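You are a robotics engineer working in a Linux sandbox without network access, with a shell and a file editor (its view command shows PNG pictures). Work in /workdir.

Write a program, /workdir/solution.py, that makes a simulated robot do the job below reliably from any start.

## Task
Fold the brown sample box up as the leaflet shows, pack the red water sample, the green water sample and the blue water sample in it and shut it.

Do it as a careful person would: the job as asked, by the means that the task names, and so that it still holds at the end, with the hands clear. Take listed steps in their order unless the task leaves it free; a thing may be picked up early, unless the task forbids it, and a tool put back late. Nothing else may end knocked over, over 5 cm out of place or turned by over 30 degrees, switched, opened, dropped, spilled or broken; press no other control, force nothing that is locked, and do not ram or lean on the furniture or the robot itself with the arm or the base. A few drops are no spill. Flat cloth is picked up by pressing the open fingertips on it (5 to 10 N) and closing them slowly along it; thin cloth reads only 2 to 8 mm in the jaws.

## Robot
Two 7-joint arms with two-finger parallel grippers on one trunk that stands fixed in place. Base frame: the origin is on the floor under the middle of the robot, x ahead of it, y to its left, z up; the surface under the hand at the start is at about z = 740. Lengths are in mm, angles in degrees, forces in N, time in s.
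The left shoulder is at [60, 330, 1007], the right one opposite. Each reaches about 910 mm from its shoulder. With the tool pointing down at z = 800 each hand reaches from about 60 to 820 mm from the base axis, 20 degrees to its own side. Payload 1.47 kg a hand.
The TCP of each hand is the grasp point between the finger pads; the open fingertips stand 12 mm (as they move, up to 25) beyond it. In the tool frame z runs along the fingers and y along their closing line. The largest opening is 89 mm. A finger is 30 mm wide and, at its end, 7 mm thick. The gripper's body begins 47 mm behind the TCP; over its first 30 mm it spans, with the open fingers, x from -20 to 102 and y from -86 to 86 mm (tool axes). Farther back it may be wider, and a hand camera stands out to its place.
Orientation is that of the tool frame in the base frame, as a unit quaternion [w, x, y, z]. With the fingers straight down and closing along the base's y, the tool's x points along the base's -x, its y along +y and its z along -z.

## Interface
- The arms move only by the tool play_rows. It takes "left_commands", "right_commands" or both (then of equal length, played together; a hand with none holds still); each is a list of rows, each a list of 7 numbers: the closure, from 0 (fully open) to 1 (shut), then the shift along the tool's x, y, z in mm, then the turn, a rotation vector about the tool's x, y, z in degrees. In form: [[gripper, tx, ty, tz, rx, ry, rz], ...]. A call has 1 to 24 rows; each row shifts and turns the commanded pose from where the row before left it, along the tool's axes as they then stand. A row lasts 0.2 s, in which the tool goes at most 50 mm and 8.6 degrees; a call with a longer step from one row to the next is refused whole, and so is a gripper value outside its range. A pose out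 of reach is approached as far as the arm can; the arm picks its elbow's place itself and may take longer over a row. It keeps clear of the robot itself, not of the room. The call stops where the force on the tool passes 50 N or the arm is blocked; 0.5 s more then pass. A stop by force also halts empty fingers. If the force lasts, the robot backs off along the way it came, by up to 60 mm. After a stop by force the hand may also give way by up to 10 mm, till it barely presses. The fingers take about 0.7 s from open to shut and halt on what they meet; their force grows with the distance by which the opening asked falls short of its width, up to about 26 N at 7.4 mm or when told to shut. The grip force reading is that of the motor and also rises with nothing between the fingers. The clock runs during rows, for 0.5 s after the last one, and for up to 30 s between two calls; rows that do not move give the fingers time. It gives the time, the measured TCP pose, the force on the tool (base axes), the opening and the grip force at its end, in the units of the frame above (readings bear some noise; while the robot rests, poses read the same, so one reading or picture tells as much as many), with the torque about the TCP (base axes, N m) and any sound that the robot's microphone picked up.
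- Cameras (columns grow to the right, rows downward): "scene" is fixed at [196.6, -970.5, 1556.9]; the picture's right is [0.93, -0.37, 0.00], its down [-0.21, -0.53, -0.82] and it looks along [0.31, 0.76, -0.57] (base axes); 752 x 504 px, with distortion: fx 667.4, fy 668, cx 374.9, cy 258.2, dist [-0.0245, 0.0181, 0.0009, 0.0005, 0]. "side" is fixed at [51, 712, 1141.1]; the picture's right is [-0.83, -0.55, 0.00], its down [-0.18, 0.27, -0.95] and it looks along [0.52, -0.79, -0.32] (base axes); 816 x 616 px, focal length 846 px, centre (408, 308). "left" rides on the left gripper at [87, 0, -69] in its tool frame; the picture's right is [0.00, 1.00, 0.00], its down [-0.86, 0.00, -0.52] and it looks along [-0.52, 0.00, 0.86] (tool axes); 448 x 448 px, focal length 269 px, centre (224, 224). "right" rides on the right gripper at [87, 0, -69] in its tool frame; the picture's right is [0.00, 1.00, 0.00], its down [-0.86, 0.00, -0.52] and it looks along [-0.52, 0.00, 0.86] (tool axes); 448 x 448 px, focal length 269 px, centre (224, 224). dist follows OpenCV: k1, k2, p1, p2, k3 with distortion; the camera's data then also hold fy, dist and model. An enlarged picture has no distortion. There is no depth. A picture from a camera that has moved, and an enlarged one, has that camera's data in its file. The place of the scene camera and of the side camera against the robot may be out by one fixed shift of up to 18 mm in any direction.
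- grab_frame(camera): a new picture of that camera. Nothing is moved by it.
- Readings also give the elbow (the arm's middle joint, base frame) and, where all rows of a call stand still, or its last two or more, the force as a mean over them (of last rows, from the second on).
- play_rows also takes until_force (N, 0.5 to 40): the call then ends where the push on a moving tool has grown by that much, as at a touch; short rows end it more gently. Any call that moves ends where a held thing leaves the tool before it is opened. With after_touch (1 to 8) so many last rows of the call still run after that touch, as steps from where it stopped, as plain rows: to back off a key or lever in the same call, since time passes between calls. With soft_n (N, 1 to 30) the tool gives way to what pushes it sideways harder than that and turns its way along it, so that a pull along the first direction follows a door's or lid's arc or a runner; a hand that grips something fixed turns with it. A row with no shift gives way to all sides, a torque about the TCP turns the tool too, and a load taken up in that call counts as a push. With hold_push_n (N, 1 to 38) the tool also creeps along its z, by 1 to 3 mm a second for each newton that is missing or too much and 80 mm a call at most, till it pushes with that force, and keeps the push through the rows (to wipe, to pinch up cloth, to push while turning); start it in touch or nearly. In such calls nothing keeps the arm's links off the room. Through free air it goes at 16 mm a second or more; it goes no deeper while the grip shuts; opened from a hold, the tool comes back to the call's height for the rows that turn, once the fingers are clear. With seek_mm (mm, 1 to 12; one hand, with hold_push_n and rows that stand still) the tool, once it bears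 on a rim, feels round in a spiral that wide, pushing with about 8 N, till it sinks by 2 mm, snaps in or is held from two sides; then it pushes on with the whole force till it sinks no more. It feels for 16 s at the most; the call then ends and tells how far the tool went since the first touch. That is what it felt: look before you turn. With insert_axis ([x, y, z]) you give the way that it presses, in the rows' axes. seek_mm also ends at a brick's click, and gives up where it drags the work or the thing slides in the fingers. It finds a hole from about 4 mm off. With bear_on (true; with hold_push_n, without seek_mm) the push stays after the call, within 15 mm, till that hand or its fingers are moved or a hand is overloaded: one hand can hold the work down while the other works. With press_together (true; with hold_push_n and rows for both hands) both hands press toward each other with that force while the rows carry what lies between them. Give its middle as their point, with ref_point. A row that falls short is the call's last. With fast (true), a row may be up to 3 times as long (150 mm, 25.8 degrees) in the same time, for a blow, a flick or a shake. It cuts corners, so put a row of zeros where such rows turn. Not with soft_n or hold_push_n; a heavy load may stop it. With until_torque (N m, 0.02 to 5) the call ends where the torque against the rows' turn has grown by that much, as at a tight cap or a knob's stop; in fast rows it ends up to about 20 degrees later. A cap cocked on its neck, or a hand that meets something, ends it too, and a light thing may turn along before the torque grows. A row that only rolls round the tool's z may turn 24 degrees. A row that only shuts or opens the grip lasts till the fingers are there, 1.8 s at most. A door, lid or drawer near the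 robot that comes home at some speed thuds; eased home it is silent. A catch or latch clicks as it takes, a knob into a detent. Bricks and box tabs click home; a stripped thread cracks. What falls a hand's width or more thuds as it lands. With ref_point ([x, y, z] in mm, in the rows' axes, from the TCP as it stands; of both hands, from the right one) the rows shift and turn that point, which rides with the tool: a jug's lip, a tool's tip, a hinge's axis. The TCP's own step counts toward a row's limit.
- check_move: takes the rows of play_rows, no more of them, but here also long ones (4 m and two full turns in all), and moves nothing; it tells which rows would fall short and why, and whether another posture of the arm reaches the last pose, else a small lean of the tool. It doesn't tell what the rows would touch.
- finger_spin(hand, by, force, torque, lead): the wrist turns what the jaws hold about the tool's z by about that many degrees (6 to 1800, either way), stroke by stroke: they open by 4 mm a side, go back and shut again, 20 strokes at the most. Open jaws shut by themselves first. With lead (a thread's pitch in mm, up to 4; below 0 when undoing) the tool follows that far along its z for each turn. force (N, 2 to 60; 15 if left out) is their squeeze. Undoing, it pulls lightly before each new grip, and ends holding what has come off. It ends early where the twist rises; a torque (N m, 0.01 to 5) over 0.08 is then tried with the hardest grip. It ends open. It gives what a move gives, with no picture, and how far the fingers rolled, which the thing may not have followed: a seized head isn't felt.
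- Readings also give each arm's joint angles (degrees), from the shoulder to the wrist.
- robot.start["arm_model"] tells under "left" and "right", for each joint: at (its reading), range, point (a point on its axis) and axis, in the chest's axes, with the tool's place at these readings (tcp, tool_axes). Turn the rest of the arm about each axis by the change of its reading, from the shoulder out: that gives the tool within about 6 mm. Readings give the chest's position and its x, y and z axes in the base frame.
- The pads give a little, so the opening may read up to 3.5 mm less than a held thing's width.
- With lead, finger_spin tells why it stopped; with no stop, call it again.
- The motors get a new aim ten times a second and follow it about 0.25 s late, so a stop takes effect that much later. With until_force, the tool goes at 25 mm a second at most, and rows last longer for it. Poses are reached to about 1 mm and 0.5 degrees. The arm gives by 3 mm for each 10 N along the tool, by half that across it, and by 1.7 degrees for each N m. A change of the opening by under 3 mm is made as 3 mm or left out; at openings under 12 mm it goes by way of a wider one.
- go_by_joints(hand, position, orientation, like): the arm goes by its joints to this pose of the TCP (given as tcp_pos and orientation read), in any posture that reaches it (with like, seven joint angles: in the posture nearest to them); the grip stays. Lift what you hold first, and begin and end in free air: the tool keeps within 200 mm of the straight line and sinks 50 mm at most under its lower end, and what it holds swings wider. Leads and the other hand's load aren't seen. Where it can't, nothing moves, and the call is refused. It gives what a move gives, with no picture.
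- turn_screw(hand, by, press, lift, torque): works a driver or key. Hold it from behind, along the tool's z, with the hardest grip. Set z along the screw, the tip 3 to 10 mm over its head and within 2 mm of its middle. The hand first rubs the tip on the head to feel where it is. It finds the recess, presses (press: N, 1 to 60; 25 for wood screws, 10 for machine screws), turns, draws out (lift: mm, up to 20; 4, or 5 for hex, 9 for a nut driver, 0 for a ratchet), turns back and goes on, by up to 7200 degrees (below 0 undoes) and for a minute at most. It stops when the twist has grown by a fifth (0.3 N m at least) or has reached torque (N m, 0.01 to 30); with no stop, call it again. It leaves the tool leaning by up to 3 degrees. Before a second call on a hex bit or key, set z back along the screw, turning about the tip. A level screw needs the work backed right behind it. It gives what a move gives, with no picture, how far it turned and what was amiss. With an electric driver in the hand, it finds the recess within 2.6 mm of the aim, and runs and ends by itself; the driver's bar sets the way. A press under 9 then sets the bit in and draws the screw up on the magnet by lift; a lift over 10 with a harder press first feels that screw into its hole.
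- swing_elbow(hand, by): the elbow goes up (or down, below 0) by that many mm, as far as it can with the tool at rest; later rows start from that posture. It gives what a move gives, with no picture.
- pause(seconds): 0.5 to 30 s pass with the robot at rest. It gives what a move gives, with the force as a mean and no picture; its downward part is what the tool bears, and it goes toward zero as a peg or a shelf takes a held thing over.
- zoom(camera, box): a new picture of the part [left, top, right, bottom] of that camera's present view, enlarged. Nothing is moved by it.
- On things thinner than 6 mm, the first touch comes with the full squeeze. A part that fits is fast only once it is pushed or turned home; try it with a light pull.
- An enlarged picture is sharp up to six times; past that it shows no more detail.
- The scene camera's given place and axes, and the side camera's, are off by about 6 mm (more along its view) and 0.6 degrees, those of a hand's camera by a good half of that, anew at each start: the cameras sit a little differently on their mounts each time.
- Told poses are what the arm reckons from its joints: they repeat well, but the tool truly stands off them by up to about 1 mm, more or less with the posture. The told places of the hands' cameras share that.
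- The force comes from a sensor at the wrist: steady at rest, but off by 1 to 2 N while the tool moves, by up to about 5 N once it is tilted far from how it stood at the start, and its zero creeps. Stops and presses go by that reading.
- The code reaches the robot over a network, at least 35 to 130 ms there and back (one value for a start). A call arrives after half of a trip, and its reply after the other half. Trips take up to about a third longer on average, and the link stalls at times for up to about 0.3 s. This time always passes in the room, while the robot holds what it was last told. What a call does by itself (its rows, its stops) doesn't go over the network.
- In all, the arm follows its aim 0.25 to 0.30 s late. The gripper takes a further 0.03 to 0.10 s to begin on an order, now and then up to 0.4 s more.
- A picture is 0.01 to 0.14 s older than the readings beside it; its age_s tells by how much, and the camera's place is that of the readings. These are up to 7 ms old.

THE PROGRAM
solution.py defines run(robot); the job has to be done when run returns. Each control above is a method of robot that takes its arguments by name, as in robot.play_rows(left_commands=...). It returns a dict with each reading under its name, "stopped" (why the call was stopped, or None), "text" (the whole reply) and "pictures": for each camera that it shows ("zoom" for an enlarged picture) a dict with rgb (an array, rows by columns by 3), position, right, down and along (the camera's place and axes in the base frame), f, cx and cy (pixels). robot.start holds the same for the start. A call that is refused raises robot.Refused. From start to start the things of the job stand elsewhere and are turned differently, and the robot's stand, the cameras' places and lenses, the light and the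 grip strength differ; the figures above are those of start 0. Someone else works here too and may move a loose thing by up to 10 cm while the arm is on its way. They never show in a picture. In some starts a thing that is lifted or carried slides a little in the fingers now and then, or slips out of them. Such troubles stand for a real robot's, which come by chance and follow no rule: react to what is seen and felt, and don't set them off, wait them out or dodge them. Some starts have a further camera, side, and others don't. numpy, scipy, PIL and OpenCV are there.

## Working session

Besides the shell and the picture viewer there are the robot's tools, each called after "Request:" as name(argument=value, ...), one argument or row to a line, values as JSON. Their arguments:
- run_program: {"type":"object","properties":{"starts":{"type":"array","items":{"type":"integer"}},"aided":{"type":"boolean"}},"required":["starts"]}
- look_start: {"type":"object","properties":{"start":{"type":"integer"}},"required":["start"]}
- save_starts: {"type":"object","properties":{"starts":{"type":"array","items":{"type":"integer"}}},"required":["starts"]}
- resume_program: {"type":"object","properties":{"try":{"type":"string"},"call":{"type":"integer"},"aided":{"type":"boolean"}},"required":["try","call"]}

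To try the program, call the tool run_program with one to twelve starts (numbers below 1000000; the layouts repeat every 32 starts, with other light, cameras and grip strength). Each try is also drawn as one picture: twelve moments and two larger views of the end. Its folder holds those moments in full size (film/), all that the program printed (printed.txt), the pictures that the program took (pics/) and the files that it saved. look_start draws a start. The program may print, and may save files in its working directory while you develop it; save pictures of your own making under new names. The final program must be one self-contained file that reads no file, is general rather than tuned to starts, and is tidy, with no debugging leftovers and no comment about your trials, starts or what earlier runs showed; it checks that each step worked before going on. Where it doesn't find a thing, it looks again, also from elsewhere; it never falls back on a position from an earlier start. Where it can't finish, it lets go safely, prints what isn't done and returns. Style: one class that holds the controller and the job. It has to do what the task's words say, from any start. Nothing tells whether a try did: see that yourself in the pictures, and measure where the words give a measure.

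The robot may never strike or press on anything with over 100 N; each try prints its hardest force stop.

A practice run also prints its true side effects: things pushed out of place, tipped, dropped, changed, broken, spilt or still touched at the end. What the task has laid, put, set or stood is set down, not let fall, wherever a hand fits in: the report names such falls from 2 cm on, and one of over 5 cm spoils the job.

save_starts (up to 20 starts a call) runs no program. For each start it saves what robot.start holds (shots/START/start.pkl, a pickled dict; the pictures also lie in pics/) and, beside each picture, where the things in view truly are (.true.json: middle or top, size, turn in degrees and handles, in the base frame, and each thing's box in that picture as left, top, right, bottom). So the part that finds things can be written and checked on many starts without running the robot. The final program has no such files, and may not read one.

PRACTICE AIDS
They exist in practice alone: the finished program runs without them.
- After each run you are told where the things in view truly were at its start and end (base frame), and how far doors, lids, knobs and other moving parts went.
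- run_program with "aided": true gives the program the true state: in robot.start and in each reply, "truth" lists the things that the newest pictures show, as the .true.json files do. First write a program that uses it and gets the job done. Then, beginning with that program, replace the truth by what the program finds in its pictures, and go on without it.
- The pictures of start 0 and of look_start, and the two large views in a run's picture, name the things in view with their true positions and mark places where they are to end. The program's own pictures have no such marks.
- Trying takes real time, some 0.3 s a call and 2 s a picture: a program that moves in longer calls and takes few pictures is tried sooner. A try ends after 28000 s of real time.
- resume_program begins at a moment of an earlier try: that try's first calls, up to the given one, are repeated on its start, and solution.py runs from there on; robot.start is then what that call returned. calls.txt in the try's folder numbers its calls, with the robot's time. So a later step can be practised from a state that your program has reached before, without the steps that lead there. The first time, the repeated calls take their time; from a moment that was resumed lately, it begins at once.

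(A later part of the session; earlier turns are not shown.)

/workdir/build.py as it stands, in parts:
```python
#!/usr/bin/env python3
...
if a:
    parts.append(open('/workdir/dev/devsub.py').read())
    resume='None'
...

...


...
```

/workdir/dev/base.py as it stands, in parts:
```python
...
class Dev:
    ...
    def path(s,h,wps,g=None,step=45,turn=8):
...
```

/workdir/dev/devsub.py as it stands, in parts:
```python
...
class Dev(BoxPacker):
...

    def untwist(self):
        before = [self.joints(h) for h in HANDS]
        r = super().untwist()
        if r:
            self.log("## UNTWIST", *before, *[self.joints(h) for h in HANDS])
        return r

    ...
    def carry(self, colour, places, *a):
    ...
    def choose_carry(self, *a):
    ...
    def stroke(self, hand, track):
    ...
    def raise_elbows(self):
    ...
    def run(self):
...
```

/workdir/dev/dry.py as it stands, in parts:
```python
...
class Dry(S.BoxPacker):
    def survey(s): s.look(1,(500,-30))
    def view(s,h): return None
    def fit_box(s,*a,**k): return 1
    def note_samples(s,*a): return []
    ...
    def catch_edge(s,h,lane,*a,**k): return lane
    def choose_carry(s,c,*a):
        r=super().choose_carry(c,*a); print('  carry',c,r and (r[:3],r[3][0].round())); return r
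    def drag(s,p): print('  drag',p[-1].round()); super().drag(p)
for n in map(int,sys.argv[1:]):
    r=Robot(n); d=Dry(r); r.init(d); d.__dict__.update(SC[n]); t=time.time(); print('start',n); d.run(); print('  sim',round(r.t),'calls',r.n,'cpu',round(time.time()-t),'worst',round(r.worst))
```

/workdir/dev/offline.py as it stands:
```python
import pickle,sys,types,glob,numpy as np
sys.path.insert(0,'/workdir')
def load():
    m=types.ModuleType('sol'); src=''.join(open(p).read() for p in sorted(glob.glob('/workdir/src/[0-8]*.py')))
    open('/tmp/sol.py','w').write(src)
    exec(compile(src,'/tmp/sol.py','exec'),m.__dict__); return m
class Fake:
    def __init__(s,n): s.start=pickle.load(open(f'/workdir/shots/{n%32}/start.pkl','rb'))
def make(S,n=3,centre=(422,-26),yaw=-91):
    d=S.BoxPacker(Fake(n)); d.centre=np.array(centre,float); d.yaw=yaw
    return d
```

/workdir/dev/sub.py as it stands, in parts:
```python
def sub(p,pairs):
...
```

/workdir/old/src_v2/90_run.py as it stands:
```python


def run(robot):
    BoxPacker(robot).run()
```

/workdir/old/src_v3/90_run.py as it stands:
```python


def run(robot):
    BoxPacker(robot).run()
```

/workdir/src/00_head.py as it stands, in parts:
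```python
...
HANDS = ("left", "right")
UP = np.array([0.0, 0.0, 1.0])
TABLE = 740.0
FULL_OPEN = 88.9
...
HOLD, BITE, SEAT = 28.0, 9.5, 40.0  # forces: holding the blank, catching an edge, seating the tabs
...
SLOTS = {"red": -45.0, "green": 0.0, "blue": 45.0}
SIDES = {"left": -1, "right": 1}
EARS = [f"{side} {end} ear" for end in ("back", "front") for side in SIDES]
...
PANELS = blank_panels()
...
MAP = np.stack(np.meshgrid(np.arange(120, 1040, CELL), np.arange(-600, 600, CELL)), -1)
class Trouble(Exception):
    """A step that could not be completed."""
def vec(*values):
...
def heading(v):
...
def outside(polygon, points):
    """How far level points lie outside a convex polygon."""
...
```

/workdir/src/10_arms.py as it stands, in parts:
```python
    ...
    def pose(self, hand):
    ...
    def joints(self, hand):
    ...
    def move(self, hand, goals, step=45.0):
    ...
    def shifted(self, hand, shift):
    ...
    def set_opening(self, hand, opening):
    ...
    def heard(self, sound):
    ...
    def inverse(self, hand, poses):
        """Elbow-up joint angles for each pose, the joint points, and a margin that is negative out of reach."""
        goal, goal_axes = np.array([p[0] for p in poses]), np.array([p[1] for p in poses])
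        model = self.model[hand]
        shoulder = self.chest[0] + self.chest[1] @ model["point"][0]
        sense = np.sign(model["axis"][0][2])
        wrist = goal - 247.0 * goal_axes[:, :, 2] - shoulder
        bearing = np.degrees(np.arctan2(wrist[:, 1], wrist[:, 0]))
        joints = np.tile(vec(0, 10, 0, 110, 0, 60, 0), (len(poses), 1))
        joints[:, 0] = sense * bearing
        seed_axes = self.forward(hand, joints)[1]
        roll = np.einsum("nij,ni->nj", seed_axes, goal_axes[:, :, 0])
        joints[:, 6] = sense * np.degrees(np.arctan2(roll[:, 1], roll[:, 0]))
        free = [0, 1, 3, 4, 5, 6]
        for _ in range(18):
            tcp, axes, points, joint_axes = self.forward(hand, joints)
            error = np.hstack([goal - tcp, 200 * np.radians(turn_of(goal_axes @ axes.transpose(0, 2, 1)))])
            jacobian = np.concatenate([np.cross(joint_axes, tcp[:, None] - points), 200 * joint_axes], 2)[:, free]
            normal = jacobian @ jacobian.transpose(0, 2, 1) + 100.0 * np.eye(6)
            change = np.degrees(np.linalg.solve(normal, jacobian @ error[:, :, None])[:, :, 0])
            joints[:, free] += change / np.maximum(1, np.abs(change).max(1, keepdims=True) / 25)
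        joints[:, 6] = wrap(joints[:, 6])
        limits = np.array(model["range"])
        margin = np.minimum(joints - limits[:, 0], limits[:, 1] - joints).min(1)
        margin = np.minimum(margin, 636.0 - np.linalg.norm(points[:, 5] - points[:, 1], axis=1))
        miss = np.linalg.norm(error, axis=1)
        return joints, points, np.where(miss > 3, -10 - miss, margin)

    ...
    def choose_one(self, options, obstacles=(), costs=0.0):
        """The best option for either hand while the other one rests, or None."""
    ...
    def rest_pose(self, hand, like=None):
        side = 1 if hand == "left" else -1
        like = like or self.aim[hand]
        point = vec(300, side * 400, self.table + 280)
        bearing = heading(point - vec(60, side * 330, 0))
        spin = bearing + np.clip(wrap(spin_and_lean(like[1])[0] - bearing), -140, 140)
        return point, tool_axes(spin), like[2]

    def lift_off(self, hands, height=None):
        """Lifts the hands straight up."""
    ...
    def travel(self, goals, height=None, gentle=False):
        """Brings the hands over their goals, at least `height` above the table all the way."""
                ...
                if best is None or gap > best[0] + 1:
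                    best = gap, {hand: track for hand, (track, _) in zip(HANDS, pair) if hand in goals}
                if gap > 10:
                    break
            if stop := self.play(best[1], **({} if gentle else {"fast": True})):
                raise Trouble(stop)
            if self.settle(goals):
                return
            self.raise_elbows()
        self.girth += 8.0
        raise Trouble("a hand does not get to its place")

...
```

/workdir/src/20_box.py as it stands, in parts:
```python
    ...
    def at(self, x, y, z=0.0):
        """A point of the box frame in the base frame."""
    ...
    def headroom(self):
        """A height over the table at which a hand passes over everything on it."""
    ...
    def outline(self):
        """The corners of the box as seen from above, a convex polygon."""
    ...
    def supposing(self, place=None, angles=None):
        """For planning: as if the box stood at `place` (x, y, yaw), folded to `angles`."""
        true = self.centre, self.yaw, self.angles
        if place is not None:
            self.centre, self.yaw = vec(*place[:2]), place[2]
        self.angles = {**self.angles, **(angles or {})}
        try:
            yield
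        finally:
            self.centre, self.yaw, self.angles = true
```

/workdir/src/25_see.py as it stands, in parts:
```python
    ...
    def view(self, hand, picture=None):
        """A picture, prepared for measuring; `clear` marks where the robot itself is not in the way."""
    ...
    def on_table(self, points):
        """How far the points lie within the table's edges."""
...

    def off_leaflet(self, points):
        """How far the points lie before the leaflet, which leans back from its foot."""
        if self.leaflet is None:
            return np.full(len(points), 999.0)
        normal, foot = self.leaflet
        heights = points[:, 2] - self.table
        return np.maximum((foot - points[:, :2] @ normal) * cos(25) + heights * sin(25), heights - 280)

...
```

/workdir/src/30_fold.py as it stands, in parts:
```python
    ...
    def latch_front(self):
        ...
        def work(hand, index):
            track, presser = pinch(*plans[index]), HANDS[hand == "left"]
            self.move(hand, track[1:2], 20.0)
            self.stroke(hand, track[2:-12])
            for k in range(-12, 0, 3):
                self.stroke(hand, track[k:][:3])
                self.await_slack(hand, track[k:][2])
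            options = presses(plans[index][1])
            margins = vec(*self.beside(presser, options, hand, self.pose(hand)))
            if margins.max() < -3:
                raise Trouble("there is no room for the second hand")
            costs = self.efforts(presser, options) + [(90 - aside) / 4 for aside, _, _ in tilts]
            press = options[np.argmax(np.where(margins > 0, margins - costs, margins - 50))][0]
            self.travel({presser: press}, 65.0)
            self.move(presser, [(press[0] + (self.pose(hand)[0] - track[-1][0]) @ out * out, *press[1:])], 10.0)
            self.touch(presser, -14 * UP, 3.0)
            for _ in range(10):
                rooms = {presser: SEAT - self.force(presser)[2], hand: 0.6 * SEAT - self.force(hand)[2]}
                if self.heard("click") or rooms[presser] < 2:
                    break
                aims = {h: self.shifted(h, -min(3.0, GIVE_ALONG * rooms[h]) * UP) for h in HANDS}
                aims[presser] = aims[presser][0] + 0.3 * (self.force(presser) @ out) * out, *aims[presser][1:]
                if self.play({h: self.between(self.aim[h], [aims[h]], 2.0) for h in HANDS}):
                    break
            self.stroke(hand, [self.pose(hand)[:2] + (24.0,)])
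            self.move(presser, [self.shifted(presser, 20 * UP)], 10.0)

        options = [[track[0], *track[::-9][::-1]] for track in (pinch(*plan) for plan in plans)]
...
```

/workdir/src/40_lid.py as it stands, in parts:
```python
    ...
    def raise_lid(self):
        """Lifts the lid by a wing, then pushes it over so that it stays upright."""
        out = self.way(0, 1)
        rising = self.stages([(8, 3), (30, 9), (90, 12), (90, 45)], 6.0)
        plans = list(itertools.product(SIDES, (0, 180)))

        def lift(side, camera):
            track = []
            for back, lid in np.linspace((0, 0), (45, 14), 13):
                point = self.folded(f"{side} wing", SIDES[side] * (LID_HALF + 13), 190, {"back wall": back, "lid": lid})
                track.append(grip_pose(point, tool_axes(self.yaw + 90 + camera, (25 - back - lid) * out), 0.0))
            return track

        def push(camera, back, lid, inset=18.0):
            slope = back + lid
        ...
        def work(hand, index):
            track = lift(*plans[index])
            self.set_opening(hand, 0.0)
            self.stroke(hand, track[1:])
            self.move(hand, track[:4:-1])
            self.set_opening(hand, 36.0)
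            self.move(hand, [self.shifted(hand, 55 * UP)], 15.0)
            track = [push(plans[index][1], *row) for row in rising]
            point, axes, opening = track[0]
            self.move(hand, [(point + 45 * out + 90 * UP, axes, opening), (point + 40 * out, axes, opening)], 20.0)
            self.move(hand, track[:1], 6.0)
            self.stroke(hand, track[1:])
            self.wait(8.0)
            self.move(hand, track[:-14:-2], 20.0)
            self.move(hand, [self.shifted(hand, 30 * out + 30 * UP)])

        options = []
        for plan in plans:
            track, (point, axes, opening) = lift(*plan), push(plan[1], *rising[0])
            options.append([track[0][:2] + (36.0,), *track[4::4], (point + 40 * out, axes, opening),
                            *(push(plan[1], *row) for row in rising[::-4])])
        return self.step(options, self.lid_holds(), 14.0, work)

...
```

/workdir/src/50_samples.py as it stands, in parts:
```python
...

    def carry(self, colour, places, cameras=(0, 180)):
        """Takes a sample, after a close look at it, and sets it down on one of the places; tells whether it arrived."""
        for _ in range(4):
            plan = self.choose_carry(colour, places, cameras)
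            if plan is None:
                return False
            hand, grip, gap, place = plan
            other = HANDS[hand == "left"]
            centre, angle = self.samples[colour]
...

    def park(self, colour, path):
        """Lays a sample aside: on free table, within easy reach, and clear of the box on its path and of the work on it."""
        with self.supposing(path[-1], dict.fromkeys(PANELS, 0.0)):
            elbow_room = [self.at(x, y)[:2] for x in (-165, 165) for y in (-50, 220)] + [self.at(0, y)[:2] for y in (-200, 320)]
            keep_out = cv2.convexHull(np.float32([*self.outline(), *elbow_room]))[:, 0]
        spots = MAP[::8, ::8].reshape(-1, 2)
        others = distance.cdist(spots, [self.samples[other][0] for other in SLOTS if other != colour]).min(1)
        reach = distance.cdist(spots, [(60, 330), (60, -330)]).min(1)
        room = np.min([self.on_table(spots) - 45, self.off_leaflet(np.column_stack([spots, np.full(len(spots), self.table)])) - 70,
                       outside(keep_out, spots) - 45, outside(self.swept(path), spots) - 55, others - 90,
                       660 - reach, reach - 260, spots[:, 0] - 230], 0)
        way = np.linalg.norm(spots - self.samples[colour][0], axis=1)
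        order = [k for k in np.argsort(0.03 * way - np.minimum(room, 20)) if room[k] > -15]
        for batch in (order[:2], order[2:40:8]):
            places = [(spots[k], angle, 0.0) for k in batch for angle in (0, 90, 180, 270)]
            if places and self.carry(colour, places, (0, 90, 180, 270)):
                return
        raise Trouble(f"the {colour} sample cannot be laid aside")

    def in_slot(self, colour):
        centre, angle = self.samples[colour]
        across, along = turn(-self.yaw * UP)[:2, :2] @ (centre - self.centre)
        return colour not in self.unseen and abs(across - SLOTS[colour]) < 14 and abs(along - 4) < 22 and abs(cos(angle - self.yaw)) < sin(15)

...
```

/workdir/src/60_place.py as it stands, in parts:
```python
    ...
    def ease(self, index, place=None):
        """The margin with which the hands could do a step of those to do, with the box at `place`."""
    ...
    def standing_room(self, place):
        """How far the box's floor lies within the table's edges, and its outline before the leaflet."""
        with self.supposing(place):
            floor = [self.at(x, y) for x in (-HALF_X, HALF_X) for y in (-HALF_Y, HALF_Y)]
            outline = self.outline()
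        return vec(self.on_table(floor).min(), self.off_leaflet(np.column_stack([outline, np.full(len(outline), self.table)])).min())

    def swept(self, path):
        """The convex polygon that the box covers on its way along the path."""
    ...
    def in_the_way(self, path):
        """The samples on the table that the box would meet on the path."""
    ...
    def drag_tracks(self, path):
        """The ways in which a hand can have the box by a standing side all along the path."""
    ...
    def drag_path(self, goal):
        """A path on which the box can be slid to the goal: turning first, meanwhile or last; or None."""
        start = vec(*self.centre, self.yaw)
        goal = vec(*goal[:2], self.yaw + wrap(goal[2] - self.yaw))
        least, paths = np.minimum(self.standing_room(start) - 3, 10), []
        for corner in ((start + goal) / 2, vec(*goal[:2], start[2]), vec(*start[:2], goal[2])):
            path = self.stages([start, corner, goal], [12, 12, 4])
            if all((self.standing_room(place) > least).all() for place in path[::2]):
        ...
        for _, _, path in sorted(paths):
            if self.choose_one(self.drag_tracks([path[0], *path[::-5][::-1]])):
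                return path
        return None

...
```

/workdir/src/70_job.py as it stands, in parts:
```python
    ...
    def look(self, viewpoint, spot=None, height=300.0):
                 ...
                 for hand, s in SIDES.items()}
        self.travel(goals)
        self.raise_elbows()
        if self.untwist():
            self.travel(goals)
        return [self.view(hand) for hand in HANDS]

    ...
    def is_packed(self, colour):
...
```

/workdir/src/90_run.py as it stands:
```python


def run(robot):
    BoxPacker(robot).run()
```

```bash
cd /workdir && rm -rf old/src_v4 && cp -r src old/src_v4 && python3 - <<'EOF'
import sys; sys.path.insert(0,'dev')
from sub import sub
sub('src/00_head.py',[('''UP = np.array([0.0, 0.0, 1.0])
''','''SHOULDERS = {"left": (60.0, 330.0), "right": (60.0, -330.0)}
UP = np.array([0.0, 0.0, 1.0])
''')])
sub('src/10_arms.py',[
('''        margin = np.minimum(margin, 636.0 - np.linalg.norm(points[:, 5] - points[:, 1], axis=1))
''','''        stretch = np.linalg.norm(points[:, 5] - points[:, 1], axis=1)
        margin = np.min([margin, 636.0 - stretch, 8.0 + 0.7 * np.maximum(joints[:, 5], 0.0)], 0)  # a straight wrist may flip
'''),
('''        bearing = heading(point - vec(60, side * 330, 0))
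''','''        bearing = heading(point[:2] - SHOULDERS[hand])
'''),
('''            self.raise_elbows()
        self.girth += 8.0''','''            if not self.untwist(goals):
                self.raise_elbows()
        self.girth += 8.0'''),
('''    def untwist(self):
        """Returns an arm that has flipped its wrist or shoulder to the planned posture; tells whether one had."""
        twisted = [hand for hand in HANDS if np.abs(self.joints(hand) - self.inverse(hand, [self.pose(hand)])[0][0]).max() > 100]
        for hand in twisted:
            rest = self.rest_pose(hand)
''','''    def untwist(self, hands):
        """Returns an arm that has wound up its wrist or shoulder to the planned posture; tells whether one had."""
        twisted = [hand for hand in hands if np.abs(self.joints(hand) - self.inverse(hand, [self.pose(hand)])[0][0]).max() > 48]
        self.lift_off(twisted, self.headroom() + 90)
        for hand in twisted:
            rest = self.rest_pose(hand)
'''),
])
sub('src/20_box.py',[
('''        true = self.centre, self.yaw, self.angles
''','''        true = self.centre, self.yaw, self.angles, dict(self.samples)
'''),
('''            self.centre, self.yaw, self.angles = true
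''','''            self.centre, self.yaw, self.angles, self.samples = true
''')])
sub('src/30_fold.py',[
('''            self.move(presser, [(press[0] + (self.pose(hand)[0] - track[-1][0]) @ out * out, *press[1:])], 10.0)
''','''            press = press[0] + (self.pose(hand)[0] - track[-1][0]) @ out * out, *press[1:]
            self.move(presser, [press], 10.0)
'''),
('''            self.stroke(hand, [self.pose(hand)[:2] + (24.0,)])
            self.move(presser, [self.shifted(presser, 20 * UP)], 10.0)
''','''            clicked = self.heard("click")
            self.stroke(hand, [self.pose(hand)[:2] + (24.0,)])
            if clicked or self.heard("click"):
                self.move(presser, [press], 12.0)
                self.lift_off([hand], 100.0)
                self.move(presser, [self.shifted(presser, -2 * out - 4 * UP)])
                self.bear_down(presser, HOLD)
            self.move(presser, [self.shifted(presser, 20 * UP)], 10.0)
''')])
sub('src/40_lid.py',[
('''            track = lift(*plans[index])
            self.set_opening(hand, 0.0)
            self.stroke(hand, track[1:])
            self.move(hand, track[:4:-1])
            self.set_opening(hand, 36.0)
            self.move(hand, [self.shifted(hand, 55 * UP)], 15.0)
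            track = [push(plans[index][1], *row) for row in rising]
            point, axes, opening = track[0]
            self.move(hand, [(point + 45 * out + 90 * UP, axes, opening), (point + 40 * out, axes, opening)], 20.0)
''','''            track = [push(plans[index][1], *row) for row in rising]
            point, axes, opening = track[0]
            if flat:
                lifted = lift(*plans[index])
                self.set_opening(hand, 0.0)
                self.stroke(hand, lifted[1:])
                self.move(hand, lifted[:4:-1])
                self.set_opening(hand, 36.0)
                self.move(hand, [self.shifted(hand, 55 * UP)], 15.0)
                self.move(hand, [(point + 45 * out + 90 * UP, axes, opening), (point + 40 * out, axes, opening)], 20.0)
'''),
('''        plans = list(itertools.product(SIDES, (0, 180)))
''','''        plans = list(itertools.product(SIDES, (0, 180)))
        flat = self.angles.get("back wall", 0.0) + self.angles.get("lid", 0.0) < 21
'''),
('''            options.append([track[0][:2] + (36.0,), *track[4::4], (point + 40 * out, axes, opening),
''','''            options.append([*[track[0][:2] + (36.0,), *track[4::4]] * flat, (point + 40 * out, axes, opening),
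''')])
s=open('src/50_samples.py').read()
a=s.index('    def park(self'); b=s.index('    def in_slot(')
s=s[:a]+'''    def parking_places(self, colour, path):
        """Places on free table to which a hand can take a sample, clear of the box on its path and of the work on it; or None."""
        with self.supposing(path[-1], dict.fromkeys(PANELS, 0.0)):
            elbow_room = [self.at(x, y)[:2] for x in (-165, 165) for y in (-50, 220)] + [self.at(0, y)[:2] for y in (-200, 320)]
            keep_out = cv2.convexHull(np.float32([*self.outline(), *elbow_room]))[:, 0]
        spots = MAP[::5, ::5].reshape(-1, 2)
        spots = spots[(self.on_table(spots) > 42) & (spots[:, 0] > 230)]
        gaps = distance.cdist(spots, [self.samples[other][0] for other in SLOTS])
        others = np.delete(gaps, list(SLOTS).index(colour), 1).min(1)
        free = (others > 85) & (outside(self.swept(path), spots) > 48) & (self.off_leaflet(self.on_top(spots)) > 60)
        room = np.min([outside(keep_out, spots), others - 50, self.on_table(spots)], 0)
        scores = np.minimum(room, 70) - 0.02 * np.linalg.norm(spots - self.samples[colour][0], axis=1)
        best = []
        for shoulder, limit in itertools.product(SHOULDERS.values(), (620, 700, 780)):
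            reach = np.linalg.norm(spots - shoulder, axis=1)
            score = np.where(free & (room > 0) & (260 < reach) & (reach < limit), scores - 0.2 * np.maximum(reach - 660, 0), -np.inf)
            best.append((score.max(), *spots[np.argmax(score)], heading(spots[np.argmax(score)] - shoulder)))
        for score, x, y, bearing in sorted(set(best), reverse=True):
            places = [(vec(x, y), bearing + angle, 0.0) for angle in (0, 180, 90, 270)]
            if np.isfinite(score) and self.choose_carry(colour, places, ANY_GRIP):
                return places
        return None

    def park(self, colour, path):
        places = self.parking_places(colour, path)
        if not (places and self.carry(colour, places, ANY_GRIP)):
            raise Trouble(f"the {colour} sample cannot be laid aside")

    def can_park(self, colours, path):
        with self.supposing():
            for colour in colours:
                places = self.parking_places(colour, path)
                if places is None:
                    return False
                self.samples[colour] = places[0][:2]
        return True

'''+s[b:]
s=s.replace("def carry(self, colour, places, cameras=(0, 180)):","def carry(self, colour, places, cameras=SIDE_GRIP):")
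open('src/50_samples.py','w').write(s)
sub('src/00_head.py',[('''SIDES = {''','''SIDE_GRIP, ANY_GRIP = (0, 180), (0, 90, 180, 270)  # headings of the hand's camera from a held sample's axis
SIDES = {''')])
sub('src/25_see.py',[('''    def off_leaflet(self''','''    def on_top(self, spots):
        return np.column_stack([spots, np.full(len(spots), self.table)])

    def off_leaflet(self''')])
sub('src/60_place.py',[
('self.off_leaflet(np.column_stack([outline, np.full(len(outline), self.table)])).min()','self.off_leaflet(self.on_top(outline)).min()'),
('''            if self.choose_one(self.drag_tracks([path[0], *path[::-5][::-1]])):''','''            if self.choose_one(self.drag_tracks([path[0], *path[::-5][::-1]])) and self.can_park(self.in_the_way(path), path):''')])
sub('src/70_job.py',[
('''        self.travel(goals)
        self.raise_elbows()
        if self.untwist():
            self.travel(goals)
        return''','''        with suppress(Trouble):
            self.travel(goals)
            if self.untwist(HANDS):
                self.travel(goals)
            self.raise_elbows()
        return''')])
sub('dev/devsub.py',[('''    def untwist(self):
        before = [self.joints(h) for h in HANDS]
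        r = super().untwist()''','''    def untwist(self, hands):
        before = [self.joints(h) for h in HANDS]
        r = super().untwist(hands)''')])
s=open('dev/dry.py').read()
s=s.replace('''    def choose_carry(s,c,*a):
        r=super().choose_carry(c,*a); print('  carry',c,r and (r[:3],r[3][0].round())); return r
    def drag(s,p): print('  drag',p[-1].round()); super().drag(p)
''','''    def carry(s,c,pl,*a):
        r=super().carry(c,pl,*a); out.append(f"{'park' if a else 'pack'}{c[0]}{'' if r else 'FAIL'}"+(str(s.samples[c][0].round()) if a else '')); return r
    def drag(s,p): super().drag(p); out.append(f"DRAG@{13-len(s.todo)+2}{p[-1].round()}")
    def bear_down(s,h,f): super().bear_down(h,f)
    def fold(s,n): super().fold(n); M.append(round(s.ease(0)))
''').replace("print('start',n); d.run(); print('  sim',round(r.t),'calls',r.n,'cpu',round(time.time()-t),'worst',round(r.worst))","out=[]; M=[]; d.run(); print(n,' '.join(out).replace('. ',',').replace('.]',']').replace('[ ','[').replace('  ',''),'minM',min(M,default=0),'cpu',round(time.time()-t),flush=True)")
s=s.replace("def view(s,h): return None","def view(s,h): return None\n    def is_packed(s,c): return s.in_slot(c)")
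open('dev/dry.py','w').write(s)
EOF
export OMP_NUM_THREADS=1; (python3 dev/dry.py 4 14 0 2 6 8 > /tmp/a.txt 2>&1 & python3 dev/dry.py 1 3 5 7 9 29 > /tmp/b.txt 2>&1; wait); grep -v "The box is folded" /tmp/a.txt /tmp/b.txt -h | cut -c1-250
```

```text
4 parkb[700,300] parkr[760,200] parkg[780,400] DRAG@2[560,60,-210] DRAG@11[620, -60,-330] packr packg packb minM 6 cpu 37
14 parkr[740,280] parkg[780,120] DRAG@2[560, -30,-240] DRAG@11[620, 0,-210] packr packg packb minM 8 cpu 42
0 DRAG@2[500,-30, 60] packr packg packb minM 8 cpu 16
2 DRAG@2[380,60,-150] packr packg packb minM 9 cpu 23
6 parkr[560,-360] parkg[680,100] DRAG@2[440, -30,-180] packr packg packb minM 16 cpu 32
8 parkr[700,240] DRAG@2[470,-60,-60] DRAG@12[470,-60,-30] packr packg packb minM 7 cpu 51
1 parkg[700,320] parkb[760,200] DRAG@2[560,60,-210] packr packg packb minM 8 cpu 50
3 DRAG@2[440,-60,-30] parkr[520,300] packr packg packb minM 11 cpu 18
5 parkr[700,240] parkg[740,360] DRAG@2[530,30,-210] packr packg packb minM 11 cpu 31
7 parkr[680,240] DRAG@2[470,-60,-60] DRAG@12[470,-60,-30] packr packg packb minM 7 cpu 62
9 parkr[620,180] parkg[740,280] DRAG@2[560, -60,-150] DRAG@10[620,60,-210] packr packg packb minM 3 cpu 45
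29 parkr[600,-420] parkg[640,180] DRAG@2[470,-210, 0] packr packg packb minM 13 cpu 46
```

```bash
cd /workdir && export OMP_NUM_THREADS=1; (python3 dev/dry.py 10 12 15 17 19 21 23 25 27 30 > /tmp/a.txt 2>&1 & python3 dev/dry.py 11 13 16 18 20 22 24 26 28 31 > /tmp/b.txt 2>&1; wait); grep -v "The box is folded" /tmp/a.txt /tmp/b.txt -h | cut -c1-250
```

```text
10 parkr[640,160] DRAG@2[560,-120,60] parkg[720,260] DRAG@12[560,-150, 0] packr packg packb minM 12 cpu 50
12 parkr[580,-300] DRAG@2[560,60,-210] packr packg packbFAIL parkb[700,-180] packb minM 7 cpu 24
15 parkg[420,260] parkb[620,320] DRAG@2[560,60,-210] packr packg packb minM 8 cpu 59
17 parkr[320,160] DRAG@2[470,-30,150] packr packg packb minM 8 cpu 22
19 parkg[620,180] parkr[540,-360] DRAG@2[470, 0,-180] packr packg packb minM 8 cpu 21
21 parkg[700,300] DRAG@2[560,60,-210] parkr[740,-100] packr packg packb minM 8 cpu 21
23 parkr[280,280] DRAG@2[380,-60,-30] packr packg packb minM 9 cpu 16
25 parkg[580,-340] parkb[600,220] DRAG@2[470, 0,-180] packr packg packb minM 8 cpu 53
27 parkg[540,-360] DRAG@2[470, 0,-180] packr packg packb minM 8 cpu 26
30 parkg[540,180] DRAG@2[380, -30,-120] parkr[280,200] packr packg packb minM 10 cpu 16
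11 parkr[600,-400] DRAG@2[470,-120, -60] DRAG@12[470,-120, -30] packr packg packb minM 7 cpu 40
13 parkr[540,-360] parkg[580,120] DRAG@2[410,-120, -90] DRAG@13[410,-120,-120] packr packg packb minM 10 cpu 57
16 DRAG@2[380, 30,-60] packr packg packb minM 13 cpu 18
18 parkr[720,320] parkg[760,200] parkb[800,420] DRAG@2[560,60,-210] packr packg packb minM 8 cpu 44
20 parkg[640, 40] DRAG@2[470,-210,-0] packr packg packb minM 13 cpu 15
22 parkr[700,-240] parkg[600,-340] DRAG@2[470, 0,-180] packr packg packb minM 8 cpu 16
24 parkr[680,300] parkg[620,-320] DRAG@2[560,60,-210] packr packg packb minM 7 cpu 41
26 parkr[660,-240] parkg[700,300] DRAG@2[560,60,-210] DRAG@12[560,60,-180] packr packg packb minM 7 cpu 36
28 DRAG@2[410, -30,-120] parkg[660,100] packr packg packb minM 10 cpu 14
31 parkr[480,320] parkb[600,340] DRAG@2[530,90,-210] DRAG@11[620,60,-210] packr packgFAIL parkg[480,260] packg packb minM 10 cpu 43
```

```bash
cd /workdir && python3 build.py dev
```

```text
(no output)
```

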